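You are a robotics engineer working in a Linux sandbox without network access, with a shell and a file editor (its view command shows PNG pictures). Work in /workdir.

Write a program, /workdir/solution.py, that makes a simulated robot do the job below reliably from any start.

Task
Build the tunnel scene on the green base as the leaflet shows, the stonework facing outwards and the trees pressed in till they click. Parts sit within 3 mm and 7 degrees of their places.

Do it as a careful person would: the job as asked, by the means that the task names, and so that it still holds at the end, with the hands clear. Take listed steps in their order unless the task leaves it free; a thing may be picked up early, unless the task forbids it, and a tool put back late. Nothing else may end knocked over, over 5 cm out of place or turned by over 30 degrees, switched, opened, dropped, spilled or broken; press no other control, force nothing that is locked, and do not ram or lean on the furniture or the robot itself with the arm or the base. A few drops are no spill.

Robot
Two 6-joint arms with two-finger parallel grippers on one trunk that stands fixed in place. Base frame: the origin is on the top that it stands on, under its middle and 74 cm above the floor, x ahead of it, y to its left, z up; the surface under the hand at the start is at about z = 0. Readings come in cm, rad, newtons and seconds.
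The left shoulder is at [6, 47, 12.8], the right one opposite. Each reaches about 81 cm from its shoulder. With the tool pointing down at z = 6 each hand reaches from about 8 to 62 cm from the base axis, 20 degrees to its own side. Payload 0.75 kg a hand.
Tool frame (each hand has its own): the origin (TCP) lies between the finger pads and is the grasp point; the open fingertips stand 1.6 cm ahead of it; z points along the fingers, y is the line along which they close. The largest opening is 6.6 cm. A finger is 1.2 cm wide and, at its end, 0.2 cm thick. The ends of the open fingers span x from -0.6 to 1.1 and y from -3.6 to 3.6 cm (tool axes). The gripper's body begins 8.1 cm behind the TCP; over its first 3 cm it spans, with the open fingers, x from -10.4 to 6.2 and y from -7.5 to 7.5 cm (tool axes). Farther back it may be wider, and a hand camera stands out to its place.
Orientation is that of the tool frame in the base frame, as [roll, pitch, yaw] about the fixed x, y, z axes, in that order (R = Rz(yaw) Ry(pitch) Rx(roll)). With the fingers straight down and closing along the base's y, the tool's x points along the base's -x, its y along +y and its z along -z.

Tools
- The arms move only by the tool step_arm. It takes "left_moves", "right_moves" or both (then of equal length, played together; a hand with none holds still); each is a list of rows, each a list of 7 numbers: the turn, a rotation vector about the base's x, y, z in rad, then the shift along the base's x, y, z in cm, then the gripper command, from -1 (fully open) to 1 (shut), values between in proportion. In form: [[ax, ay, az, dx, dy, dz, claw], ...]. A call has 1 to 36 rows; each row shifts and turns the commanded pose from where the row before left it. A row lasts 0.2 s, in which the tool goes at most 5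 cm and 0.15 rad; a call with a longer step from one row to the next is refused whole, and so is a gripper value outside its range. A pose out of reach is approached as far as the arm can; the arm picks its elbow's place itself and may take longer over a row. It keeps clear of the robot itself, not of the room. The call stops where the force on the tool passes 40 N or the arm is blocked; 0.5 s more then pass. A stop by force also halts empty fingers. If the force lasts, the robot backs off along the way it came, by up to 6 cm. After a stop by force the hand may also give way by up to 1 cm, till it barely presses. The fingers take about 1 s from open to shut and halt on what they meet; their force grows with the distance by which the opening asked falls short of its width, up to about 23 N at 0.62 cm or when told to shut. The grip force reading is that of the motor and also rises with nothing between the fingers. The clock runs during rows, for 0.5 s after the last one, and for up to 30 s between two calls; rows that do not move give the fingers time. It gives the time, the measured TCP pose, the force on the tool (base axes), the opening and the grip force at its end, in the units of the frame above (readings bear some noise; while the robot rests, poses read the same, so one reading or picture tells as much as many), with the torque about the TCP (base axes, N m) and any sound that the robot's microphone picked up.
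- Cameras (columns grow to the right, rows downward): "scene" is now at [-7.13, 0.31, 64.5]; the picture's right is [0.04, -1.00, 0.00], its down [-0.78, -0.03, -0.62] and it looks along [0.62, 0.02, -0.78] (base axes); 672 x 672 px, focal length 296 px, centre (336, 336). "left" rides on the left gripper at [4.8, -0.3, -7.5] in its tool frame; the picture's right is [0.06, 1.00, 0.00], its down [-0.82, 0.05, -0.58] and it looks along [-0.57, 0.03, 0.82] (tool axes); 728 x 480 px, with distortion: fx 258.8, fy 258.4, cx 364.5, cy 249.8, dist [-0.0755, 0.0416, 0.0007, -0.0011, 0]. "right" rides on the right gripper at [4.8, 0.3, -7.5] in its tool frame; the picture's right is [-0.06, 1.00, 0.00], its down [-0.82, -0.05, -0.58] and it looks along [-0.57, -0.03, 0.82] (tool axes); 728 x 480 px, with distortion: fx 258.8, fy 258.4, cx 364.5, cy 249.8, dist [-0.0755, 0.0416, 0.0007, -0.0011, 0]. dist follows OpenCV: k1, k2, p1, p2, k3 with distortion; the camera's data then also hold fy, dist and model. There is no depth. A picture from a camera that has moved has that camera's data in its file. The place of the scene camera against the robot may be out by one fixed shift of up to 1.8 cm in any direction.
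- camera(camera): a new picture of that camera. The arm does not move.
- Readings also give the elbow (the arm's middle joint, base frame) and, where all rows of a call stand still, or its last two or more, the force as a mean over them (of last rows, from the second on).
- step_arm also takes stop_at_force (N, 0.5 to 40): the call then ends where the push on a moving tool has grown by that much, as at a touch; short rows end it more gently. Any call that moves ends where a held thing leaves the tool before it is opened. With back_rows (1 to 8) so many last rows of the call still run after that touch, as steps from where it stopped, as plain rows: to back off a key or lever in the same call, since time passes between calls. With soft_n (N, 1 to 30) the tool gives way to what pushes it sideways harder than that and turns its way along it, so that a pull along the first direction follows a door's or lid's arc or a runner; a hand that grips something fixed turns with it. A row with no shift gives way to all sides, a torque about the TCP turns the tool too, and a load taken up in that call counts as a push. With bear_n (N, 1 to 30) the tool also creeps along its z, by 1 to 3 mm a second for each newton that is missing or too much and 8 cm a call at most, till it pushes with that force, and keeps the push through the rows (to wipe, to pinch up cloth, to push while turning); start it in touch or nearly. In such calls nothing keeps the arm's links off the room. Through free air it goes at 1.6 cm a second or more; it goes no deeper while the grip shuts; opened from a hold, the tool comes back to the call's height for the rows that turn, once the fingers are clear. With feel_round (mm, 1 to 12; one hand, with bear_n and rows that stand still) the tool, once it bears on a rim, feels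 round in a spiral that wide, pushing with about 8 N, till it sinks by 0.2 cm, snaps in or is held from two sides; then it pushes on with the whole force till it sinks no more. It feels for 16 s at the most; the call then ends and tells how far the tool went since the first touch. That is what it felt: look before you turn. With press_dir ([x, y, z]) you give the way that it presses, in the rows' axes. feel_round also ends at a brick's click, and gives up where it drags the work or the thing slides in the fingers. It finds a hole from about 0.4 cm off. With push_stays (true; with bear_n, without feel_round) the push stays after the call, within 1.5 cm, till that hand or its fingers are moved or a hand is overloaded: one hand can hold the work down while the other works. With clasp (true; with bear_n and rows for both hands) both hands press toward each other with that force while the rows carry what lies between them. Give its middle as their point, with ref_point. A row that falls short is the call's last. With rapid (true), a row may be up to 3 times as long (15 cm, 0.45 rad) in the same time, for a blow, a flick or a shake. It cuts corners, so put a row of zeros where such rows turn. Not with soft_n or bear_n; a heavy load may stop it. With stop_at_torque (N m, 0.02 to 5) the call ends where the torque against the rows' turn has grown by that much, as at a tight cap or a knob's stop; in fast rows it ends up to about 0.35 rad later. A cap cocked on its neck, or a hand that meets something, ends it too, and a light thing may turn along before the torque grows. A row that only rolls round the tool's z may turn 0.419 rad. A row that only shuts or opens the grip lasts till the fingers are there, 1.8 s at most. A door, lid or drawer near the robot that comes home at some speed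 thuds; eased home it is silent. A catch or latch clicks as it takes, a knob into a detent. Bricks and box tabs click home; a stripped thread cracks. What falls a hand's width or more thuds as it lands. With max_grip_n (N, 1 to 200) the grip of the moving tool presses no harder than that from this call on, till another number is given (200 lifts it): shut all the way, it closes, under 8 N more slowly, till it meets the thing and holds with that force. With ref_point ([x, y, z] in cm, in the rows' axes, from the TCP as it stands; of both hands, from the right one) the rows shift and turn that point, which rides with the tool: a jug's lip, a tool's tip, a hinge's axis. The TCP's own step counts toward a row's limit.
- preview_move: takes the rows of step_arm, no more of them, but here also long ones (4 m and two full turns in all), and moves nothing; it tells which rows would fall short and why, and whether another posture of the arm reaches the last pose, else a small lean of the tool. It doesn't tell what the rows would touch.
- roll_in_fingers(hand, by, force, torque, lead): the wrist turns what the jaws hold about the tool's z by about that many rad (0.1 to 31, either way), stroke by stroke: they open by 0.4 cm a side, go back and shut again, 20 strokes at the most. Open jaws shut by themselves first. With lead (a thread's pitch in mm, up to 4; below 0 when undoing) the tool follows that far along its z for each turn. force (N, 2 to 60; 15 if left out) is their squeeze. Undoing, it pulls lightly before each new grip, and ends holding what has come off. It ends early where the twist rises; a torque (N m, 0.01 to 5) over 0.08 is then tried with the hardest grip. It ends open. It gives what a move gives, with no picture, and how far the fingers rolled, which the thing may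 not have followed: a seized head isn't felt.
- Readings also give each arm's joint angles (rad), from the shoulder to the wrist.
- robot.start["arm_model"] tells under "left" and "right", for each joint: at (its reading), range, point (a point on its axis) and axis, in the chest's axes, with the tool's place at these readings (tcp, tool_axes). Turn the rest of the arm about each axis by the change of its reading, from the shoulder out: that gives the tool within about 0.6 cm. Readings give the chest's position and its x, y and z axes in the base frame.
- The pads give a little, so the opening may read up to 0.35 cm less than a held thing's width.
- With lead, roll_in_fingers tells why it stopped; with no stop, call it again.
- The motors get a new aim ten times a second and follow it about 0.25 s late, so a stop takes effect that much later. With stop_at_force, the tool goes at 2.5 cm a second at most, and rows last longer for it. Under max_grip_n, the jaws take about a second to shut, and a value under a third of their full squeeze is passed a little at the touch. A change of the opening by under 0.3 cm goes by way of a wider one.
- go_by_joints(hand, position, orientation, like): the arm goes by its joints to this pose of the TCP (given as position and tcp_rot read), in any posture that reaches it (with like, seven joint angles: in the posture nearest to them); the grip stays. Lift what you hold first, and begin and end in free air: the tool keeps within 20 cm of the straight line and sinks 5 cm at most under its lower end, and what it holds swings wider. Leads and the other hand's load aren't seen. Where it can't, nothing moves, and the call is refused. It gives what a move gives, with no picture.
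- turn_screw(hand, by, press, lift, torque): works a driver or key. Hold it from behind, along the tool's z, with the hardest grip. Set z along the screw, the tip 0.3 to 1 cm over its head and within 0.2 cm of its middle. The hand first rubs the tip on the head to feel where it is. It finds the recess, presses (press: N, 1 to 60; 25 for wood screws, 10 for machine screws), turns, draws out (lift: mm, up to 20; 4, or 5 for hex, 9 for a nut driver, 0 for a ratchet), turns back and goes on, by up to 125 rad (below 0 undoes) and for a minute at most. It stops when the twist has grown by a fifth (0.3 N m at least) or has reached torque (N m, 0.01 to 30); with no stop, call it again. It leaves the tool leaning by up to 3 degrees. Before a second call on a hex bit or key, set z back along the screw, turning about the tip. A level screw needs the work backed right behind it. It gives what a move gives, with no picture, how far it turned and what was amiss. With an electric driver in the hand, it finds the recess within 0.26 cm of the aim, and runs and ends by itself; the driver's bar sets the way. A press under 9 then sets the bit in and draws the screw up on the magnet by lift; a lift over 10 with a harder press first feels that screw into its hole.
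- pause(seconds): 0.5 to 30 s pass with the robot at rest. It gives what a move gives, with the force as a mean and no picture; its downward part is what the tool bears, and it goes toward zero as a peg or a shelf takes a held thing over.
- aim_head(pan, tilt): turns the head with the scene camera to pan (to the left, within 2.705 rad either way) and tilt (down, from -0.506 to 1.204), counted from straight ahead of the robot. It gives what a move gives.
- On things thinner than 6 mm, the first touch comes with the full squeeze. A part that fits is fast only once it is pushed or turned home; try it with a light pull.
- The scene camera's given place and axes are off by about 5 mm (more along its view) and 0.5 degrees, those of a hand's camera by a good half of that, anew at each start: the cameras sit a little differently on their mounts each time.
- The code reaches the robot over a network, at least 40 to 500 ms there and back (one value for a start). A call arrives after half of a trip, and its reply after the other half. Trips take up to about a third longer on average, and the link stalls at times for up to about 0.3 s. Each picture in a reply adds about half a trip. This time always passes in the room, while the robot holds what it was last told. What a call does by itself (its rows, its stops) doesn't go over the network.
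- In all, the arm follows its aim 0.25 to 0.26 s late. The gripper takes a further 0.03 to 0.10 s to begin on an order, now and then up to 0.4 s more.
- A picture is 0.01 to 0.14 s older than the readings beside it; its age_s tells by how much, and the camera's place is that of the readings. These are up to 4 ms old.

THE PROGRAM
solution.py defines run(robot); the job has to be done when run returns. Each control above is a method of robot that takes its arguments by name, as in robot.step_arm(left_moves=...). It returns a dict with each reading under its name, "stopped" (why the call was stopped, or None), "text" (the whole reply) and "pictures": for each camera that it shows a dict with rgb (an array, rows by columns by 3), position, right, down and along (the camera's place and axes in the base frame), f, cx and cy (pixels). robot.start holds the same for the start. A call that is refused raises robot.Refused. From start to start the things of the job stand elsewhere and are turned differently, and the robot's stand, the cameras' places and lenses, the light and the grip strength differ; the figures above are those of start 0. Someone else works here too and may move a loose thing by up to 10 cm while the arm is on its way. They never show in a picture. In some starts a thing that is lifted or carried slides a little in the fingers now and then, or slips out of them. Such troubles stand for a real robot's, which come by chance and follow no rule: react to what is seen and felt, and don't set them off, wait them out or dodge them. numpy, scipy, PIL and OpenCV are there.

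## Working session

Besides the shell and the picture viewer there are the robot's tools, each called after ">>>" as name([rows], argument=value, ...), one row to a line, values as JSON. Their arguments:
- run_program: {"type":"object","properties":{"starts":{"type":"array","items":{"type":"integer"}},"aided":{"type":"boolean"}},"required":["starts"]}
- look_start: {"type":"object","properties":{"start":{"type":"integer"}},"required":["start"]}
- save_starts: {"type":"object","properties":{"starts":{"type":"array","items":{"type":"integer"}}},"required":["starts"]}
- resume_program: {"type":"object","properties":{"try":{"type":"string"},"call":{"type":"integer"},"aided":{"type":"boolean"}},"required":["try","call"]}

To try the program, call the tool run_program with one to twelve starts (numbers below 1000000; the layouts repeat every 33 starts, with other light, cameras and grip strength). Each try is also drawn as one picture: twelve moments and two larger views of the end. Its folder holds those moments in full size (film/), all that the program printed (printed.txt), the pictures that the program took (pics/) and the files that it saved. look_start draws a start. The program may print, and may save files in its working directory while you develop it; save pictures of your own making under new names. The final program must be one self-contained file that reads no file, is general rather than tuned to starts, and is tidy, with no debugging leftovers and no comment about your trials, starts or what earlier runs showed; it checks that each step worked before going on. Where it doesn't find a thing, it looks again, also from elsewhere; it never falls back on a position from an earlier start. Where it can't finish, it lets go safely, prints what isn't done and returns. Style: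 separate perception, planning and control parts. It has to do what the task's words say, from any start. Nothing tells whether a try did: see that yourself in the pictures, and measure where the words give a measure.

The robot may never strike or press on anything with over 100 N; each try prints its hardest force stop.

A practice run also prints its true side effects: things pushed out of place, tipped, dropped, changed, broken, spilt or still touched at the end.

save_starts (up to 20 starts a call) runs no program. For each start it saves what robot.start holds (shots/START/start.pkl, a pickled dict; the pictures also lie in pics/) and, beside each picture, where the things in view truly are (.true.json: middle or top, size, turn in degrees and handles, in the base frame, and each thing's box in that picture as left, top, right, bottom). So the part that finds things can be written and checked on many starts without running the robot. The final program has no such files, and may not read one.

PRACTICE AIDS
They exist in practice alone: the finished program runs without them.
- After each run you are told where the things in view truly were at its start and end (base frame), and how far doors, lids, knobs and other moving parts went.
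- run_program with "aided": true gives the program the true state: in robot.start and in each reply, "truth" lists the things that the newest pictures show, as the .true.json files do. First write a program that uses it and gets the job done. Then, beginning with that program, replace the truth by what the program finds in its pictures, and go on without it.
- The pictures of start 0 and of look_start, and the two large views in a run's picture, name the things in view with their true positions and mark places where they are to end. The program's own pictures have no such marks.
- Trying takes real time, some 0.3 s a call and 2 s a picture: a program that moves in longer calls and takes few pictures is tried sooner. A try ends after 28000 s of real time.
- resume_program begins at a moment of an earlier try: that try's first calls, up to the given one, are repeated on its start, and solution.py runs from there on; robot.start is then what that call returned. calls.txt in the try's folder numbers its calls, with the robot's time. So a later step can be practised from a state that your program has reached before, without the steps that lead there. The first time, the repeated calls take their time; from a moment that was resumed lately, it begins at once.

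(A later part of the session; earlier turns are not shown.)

```bash
cd /workdir && cmp solution.py snap/v035.py && echo same && wc -l solution.py && cat dev/v4.py && cat dev/v5.py && ls runs | grep 035
```

```text
same
2497 solution.py
"""v4.py RUN_START...: the last left and right pictures, cropped round the middle"""
import sys,glob,numpy as np
from PIL import Image
rows=[]
for a in sys.argv[1:]:
    d='/workdir/runs/'+a.replace('_','_start'); fs=sorted(glob.glob(d+'/pics/*.png'),key=lambda f:int(f.split('/')[-1].split('_')[0]))
    print(a,[f.split('/')[-1] for f in fs[-6:]])
    row=[]
    for h in ('left','right'):
        im=Image.open([f for f in fs if h in f][-1]).convert('RGB').crop((184,100,544,360)).resize((720,520),Image.LANCZOS)
        row.append((255*(np.array(im)/255)**.7).astype(np.uint8))
    rows.append(np.hstack(row))
Image.fromarray(np.vstack(rows)).save('/workdir/v/a.png')
"""v5.py RUN_START n...: pictures by file number, cropped round the middle"""
import sys,glob,numpy as np,cv2
from PIL import Image
d='/workdir/runs/'+sys.argv[1].replace('_','_start'); ims=[]
for n in sys.argv[2:]:
    f=glob.glob(d+'/pics/%03d_*.png'%int(n))[0]
    im=Image.open(f).convert('RGB'); im=im.crop((204,110,524,350) if 'scene' not in f else (176,200,576,500)).resize((400,300),Image.LANCZOS)
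    im=(255*(np.array(im)/255)**.7).astype(np.uint8); cv2.putText(im,n,(4,20),0,.6,(255,255,0),2); ims.append(im)
ims+=[0*ims[0]]*(-len(ims)%4)
Image.fromarray(np.vstack([np.hstack(ims[k:k+4]) for k in range(0,len(ims),4)])).save('/workdir/v/a.png')
035_start1023
035_start1024
035_start1025
035_start1026
035_start1027
035_start1028
035_start1029
035_start1030
035_start1031
035_start1032
035_start1033
035_start1034
```

```bash
cd /workdir && python3 dev/v4.py 035_1023 035_1026 035_1029 035_1034; for s in 1023 1026 1029 1033 1034; do echo "== $s"; cat runs/035_start$s/printed.txt | head -40; ls runs/035_start$s; done
```

```text
035_1023 ['1006_left.png', '1007_right.png', '1017_left.png', '1018_right.png', '1020_left.png', '1022_right.png']
035_1026 ['944_left.png', '945_right.png', '947_left.png', '949_right.png', '952_left.png', '954_left.png']
035_1029 ['787_left.png', '788_right.png', '790_left.png', '792_right.png', '796_left.png', '798_left.png']
035_1034 ['837_left.png', '838_right.png', '848_left.png', '849_right.png', '851_left.png', '853_right.png']
== 1023
Setback: the hill has met something on its way in
Setback: the hill has met something on its way in
Setback: the hill has met something on its way in
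Setback: the hill has met something on its way in
calls.txt
film
film.png
pics
printed.txt
solution.py
== 1026
calls.txt
film
film.png
pics
printed.txt
solution.py
== 1029
calls.txt
film
film.png
pics
printed.txt
solution.py
== 1033
Setback: stopped in row 9 (left hand): the held thing left the tool; the commanded pose is now the measured one
Setback: the track has shifted
Setback: the track has shifted
calls.txt
film
film.png
pics
printed.txt
solution.py
== 1034
Setback: the slope hasn't gone in
calls.txt
film
film.png
pics
printed.txt
solution.py
```

View /workdir/v/a.png

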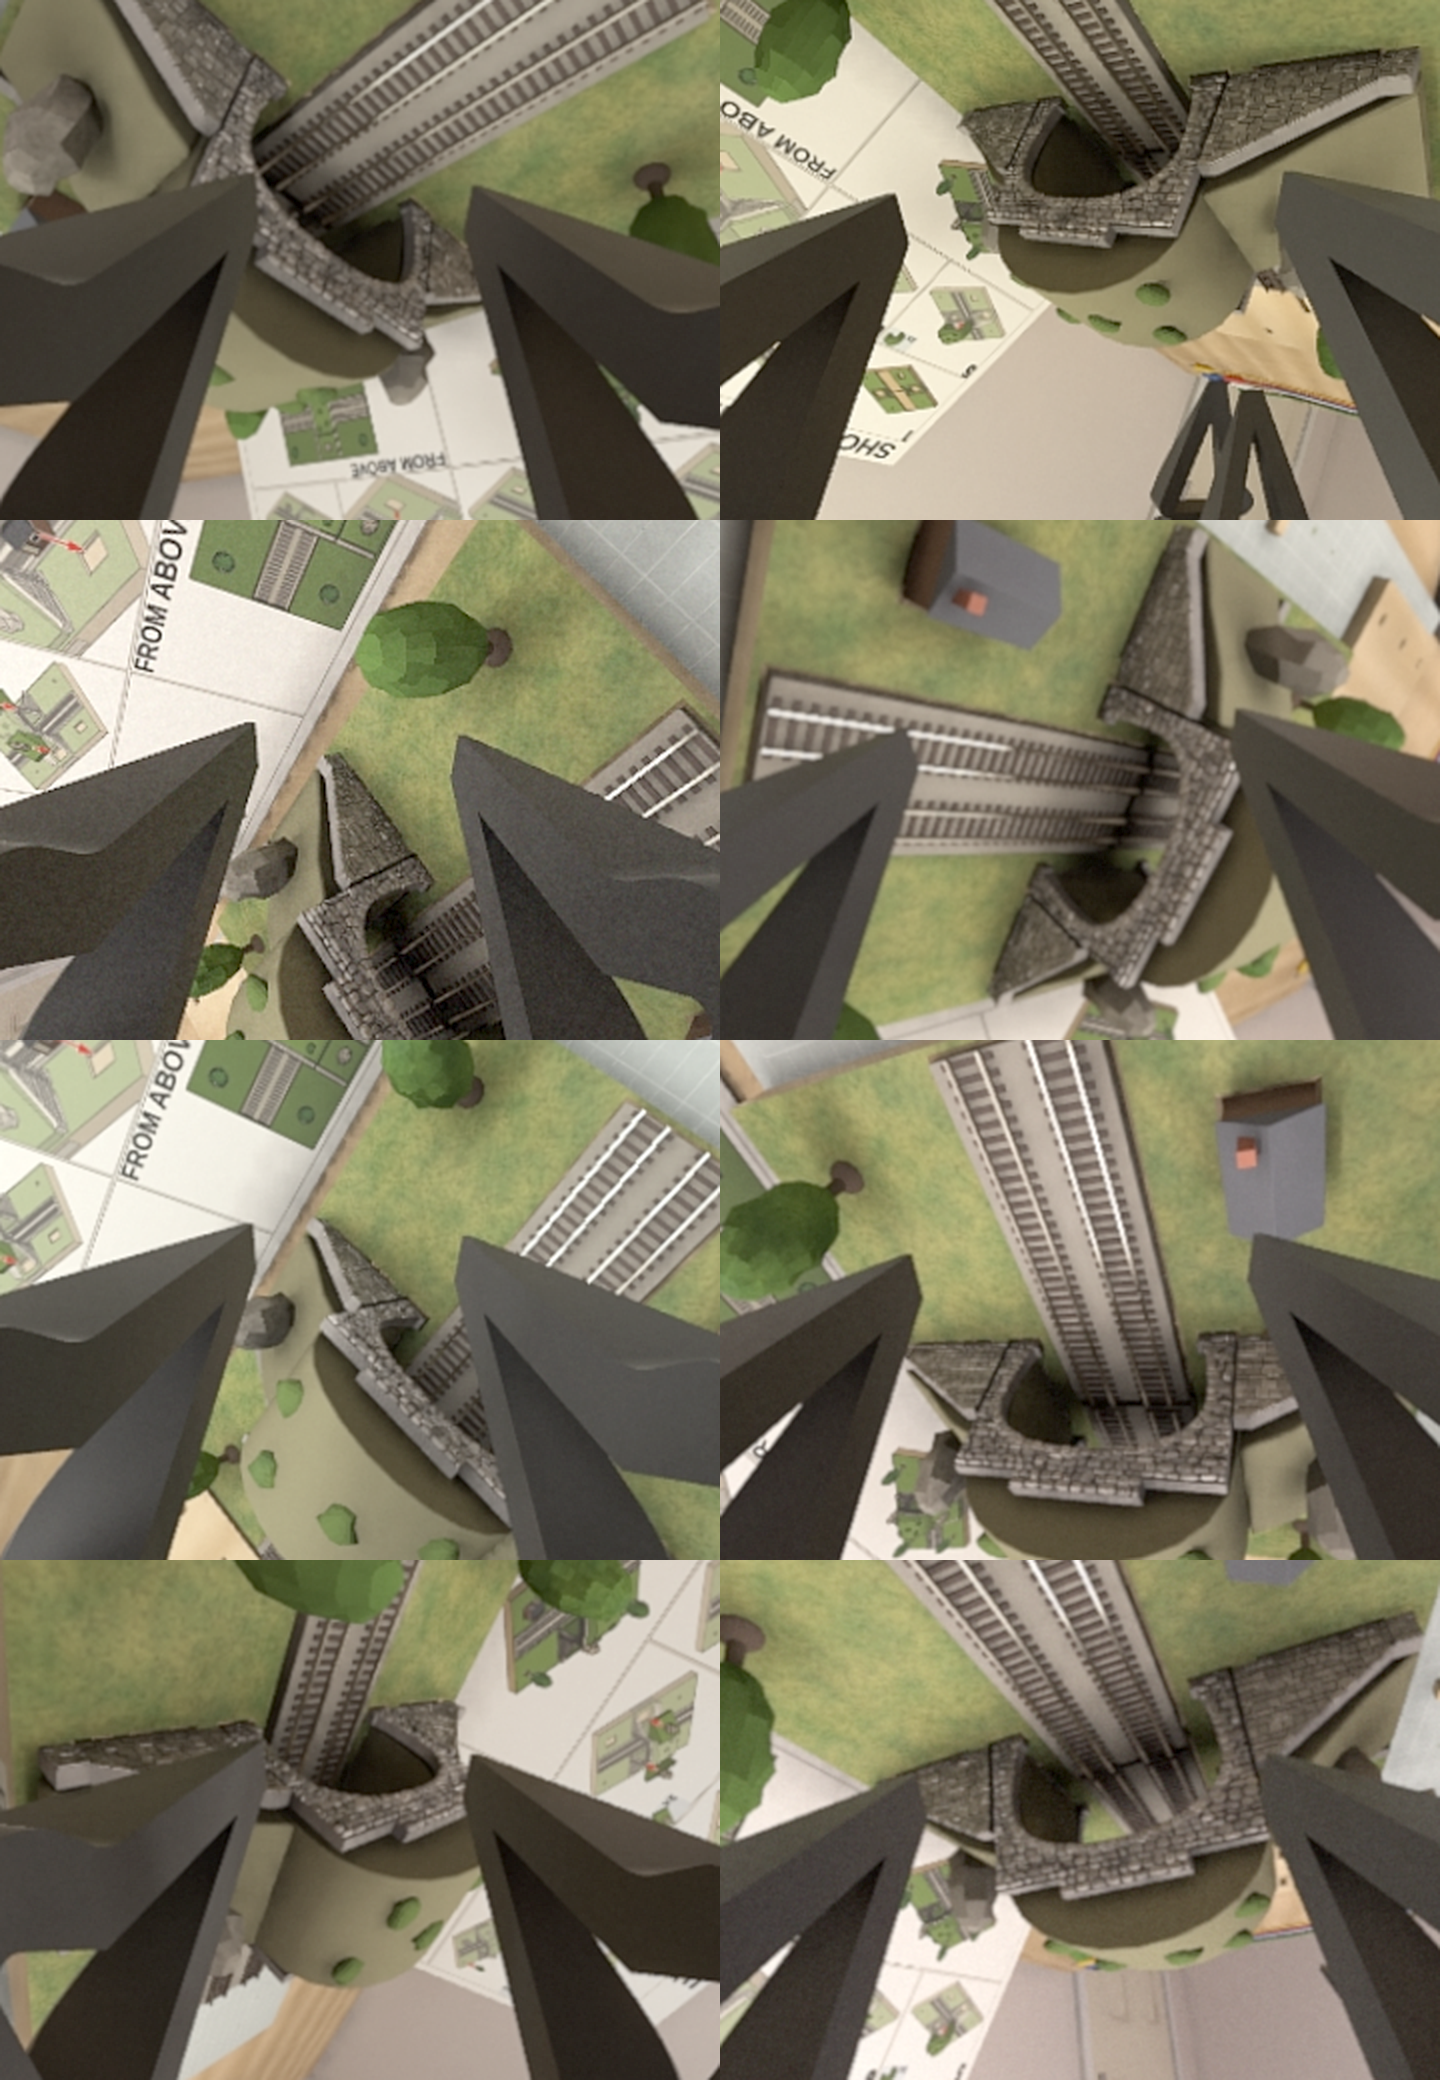

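```bash
cd /workdir && grep -n -i "left the tool\|held thing" runs/035_start1033/calls.txt | head; head -3 runs/035_start1033/calls.txt; ls runs/035_start1033/pics | sort -n | head -120 | tr '\n' ' '
```

```text
1 2.7 s step_arm
2 6.0 s step_arm
3 7.3 s aim_head
000_left.json 000_left.png 000_right.json 000_right.png 000_scene.json 000_scene.png 005_scene.json 005_scene.png 006_scene.json 006_scene.png 008_left.json 008_left.png 011_left.json 011_left.png 013_left.json 013_left.png 016_left.json 016_left.png 019_left.json 019_left.png 023_right.json 023_right.png 026_right.json 026_right.png 028_right.json 028_right.png 031_right.json 031_right.png 034_right.json 034_right.png 036_scene.json 036_scene.png 038_right.json 038_right.png 041_right.json 041_right.png 044_right.json 044_right.png 046_right.json 046_right.png 049_right.json 049_right.png 052_right.json 052_right.png 056_left.json 056_left.png 059_left.json 059_left.png 063_right.json 063_right.png 066_right.json 066_right.png 070_left.json 070_left.png 072_left.json 072_left.png 075_left.json 075_left.png 077_left.json 077_left.png 080_left.json 080_left.png 082_left.json 082_left.png 085_left.json 085_left.png 087_left.json 087_left.png 090_left.json 090_left.png 092_left.json 092_left.png 094_left.json 094_left.png 097_left.json 097_left.png 100_left.json 100_left.png 115_left.json 115_left.png 117_right.json 117_right.png 122_scene.json 122_scene.png 124_left.json 124_left.png 126_left.json 126_left.png 130_left.json 130_left.png 133_scene.json 133_scene.png 136_left.json 136_left.png 139_scene.json 139_scene.png 143_left.json 143_left.png 156_left.json 156_left.png 157_right.json 157_right.png 161_left.json 161_left.png 162_right.json 162_right.png 172_left.json 172_left.png 173_right.json 173_right.png 178_scene.json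 178_scene.png 181_right.json 181_right.png 192_left.json 192_left.png 193_right.json 193_right.png 198_left.json 198_left.png 
```

```bash
cd /workdir && dev/py dev/v5.py 035_1033 97 100 115 117 122 124 126 130 133 136 139 143 156 157 161 162 172 173 178 181 && sed -n 95,145p runs/035_start1033/calls.txt | tr '\n' ';'
```

```text
95 243.2 s step_arm;96 246.9 s step_arm;97 247.1 s camera;98 251.8 s step_arm;99 251.9 s camera;100 256.6 s step_arm;101 256.8 s camera;102 259.9 s step_arm;103 266.4 s step_arm;104 266.6 s camera;105 271.9 s step_arm;106 273.0 s step_arm;107 273.2 s camera;108 275.1 s step_arm;109 279.8 s step_arm;110 279.9 s camera;111 285.3 s step_arm;112 286.3 s step_arm;113 286.5 s camera;114 288.4 s step_arm;115 296.3 s step_arm;116 298.0 s step_arm;117 298.1 s camera;118 300.2 s step_arm;119 301.6 s step_arm;120 303.5 s step_arm;121 305.0 s step_arm;122 306.6 s step_arm;123 308.0 s step_arm;124 310.1 s step_arm;125 318.1 s step_arm;126 320.0 s step_arm;127 326.0 s step_arm;128 326.1 s camera;129 326.4 s camera;130 328.9 s step_arm;131 330.9 s step_arm;132 332.3 s step_arm;133 332.5 s camera;134 332.8 s camera;135 335.4 s step_arm;136 336.9 s step_arm;137 338.4 s step_arm;138 339.9 s step_arm;139 341.3 s step_arm;140 342.8 s step_arm;141 344.5 s step_arm;142 346.5 s step_arm;143 346.7 s camera;144 347.0 s camera;145 352.7 s step_arm;
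```

View /workdir/v/a.png

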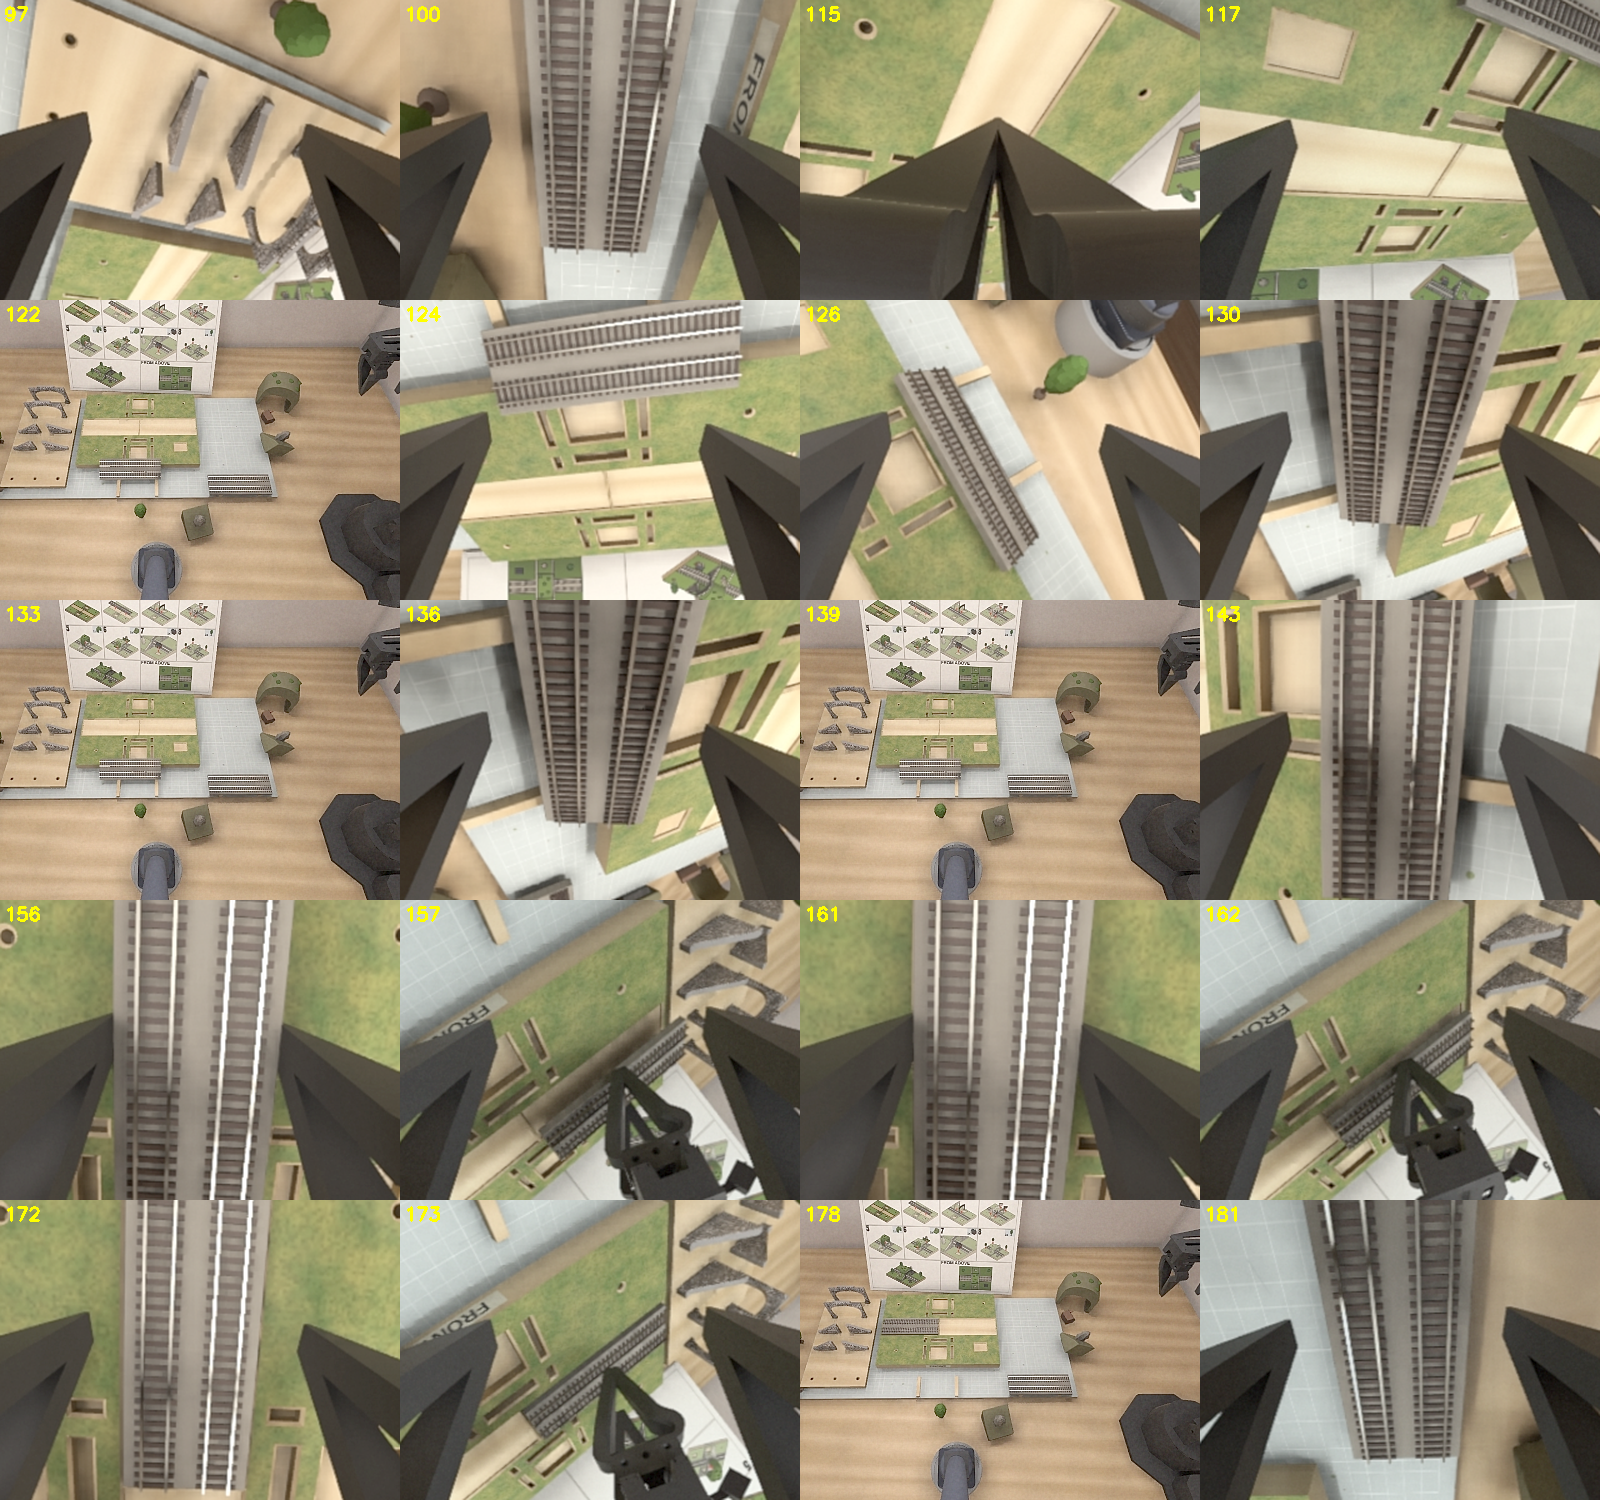

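```bash
cd /workdir && python3 -m py_compile solution.py && echo compiles; grep -n -E "^(import|from) " solution.py; grep -n -i -E "open\(|imread|imwrite|pickle|np\.load|np\.save|truth|debug|TODO|start [0-9]|trial" solution.py; for d in runs/035_start*; do cmp -s $d/solution.py solution.py || echo "differs $d"; done; for s in $(seq 1023 1034); do echo "== $s: $(tr '\n' '|' < runs/035_start$s/printed.txt)"; done
```

```text
compiles
6:import os
7:import re
8:from collections import Counter
9:from contextlib import contextmanager, suppress
10:from copy import copy
11:from dataclasses import dataclass, replace
12:from functools import cache, partial
13:from itertools import cycle, islice, product, takewhile
17:import cv2
18:import numpy as np
19:from scipy.spatial import ConvexHull
20:from scipy.spatial.transform import Rotation
== 1023: Setback: the hill has met something on its way in|Setback: the hill has met something on its way in|Setback: the hill has met something on its way in|Setback: the hill has met something on its way in|
== 1024: Setback: the track has shifted|Setback: the track has shifted|
== 1025: 
== 1026: 
== 1027: 
== 1028: Setback: the hill has slipped in the fingers|Setback: the slope has met something on its way in|
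== 1029: 
== 1030: Setback: the portal has shifted|Setback: the slope has slipped in the fingers|
== 1031: 
== 1032: Setback: the slope has slipped in the fingers|Setback: the tree is not where it should be|
== 1033: Setback: stopped in row 9 (left hand): the held thing left the tool; the commanded pose is now the measured one|Setback: the track has shifted|Setback: the track has shifted|
== 1034: Setback: the slope hasn't gone in|
```

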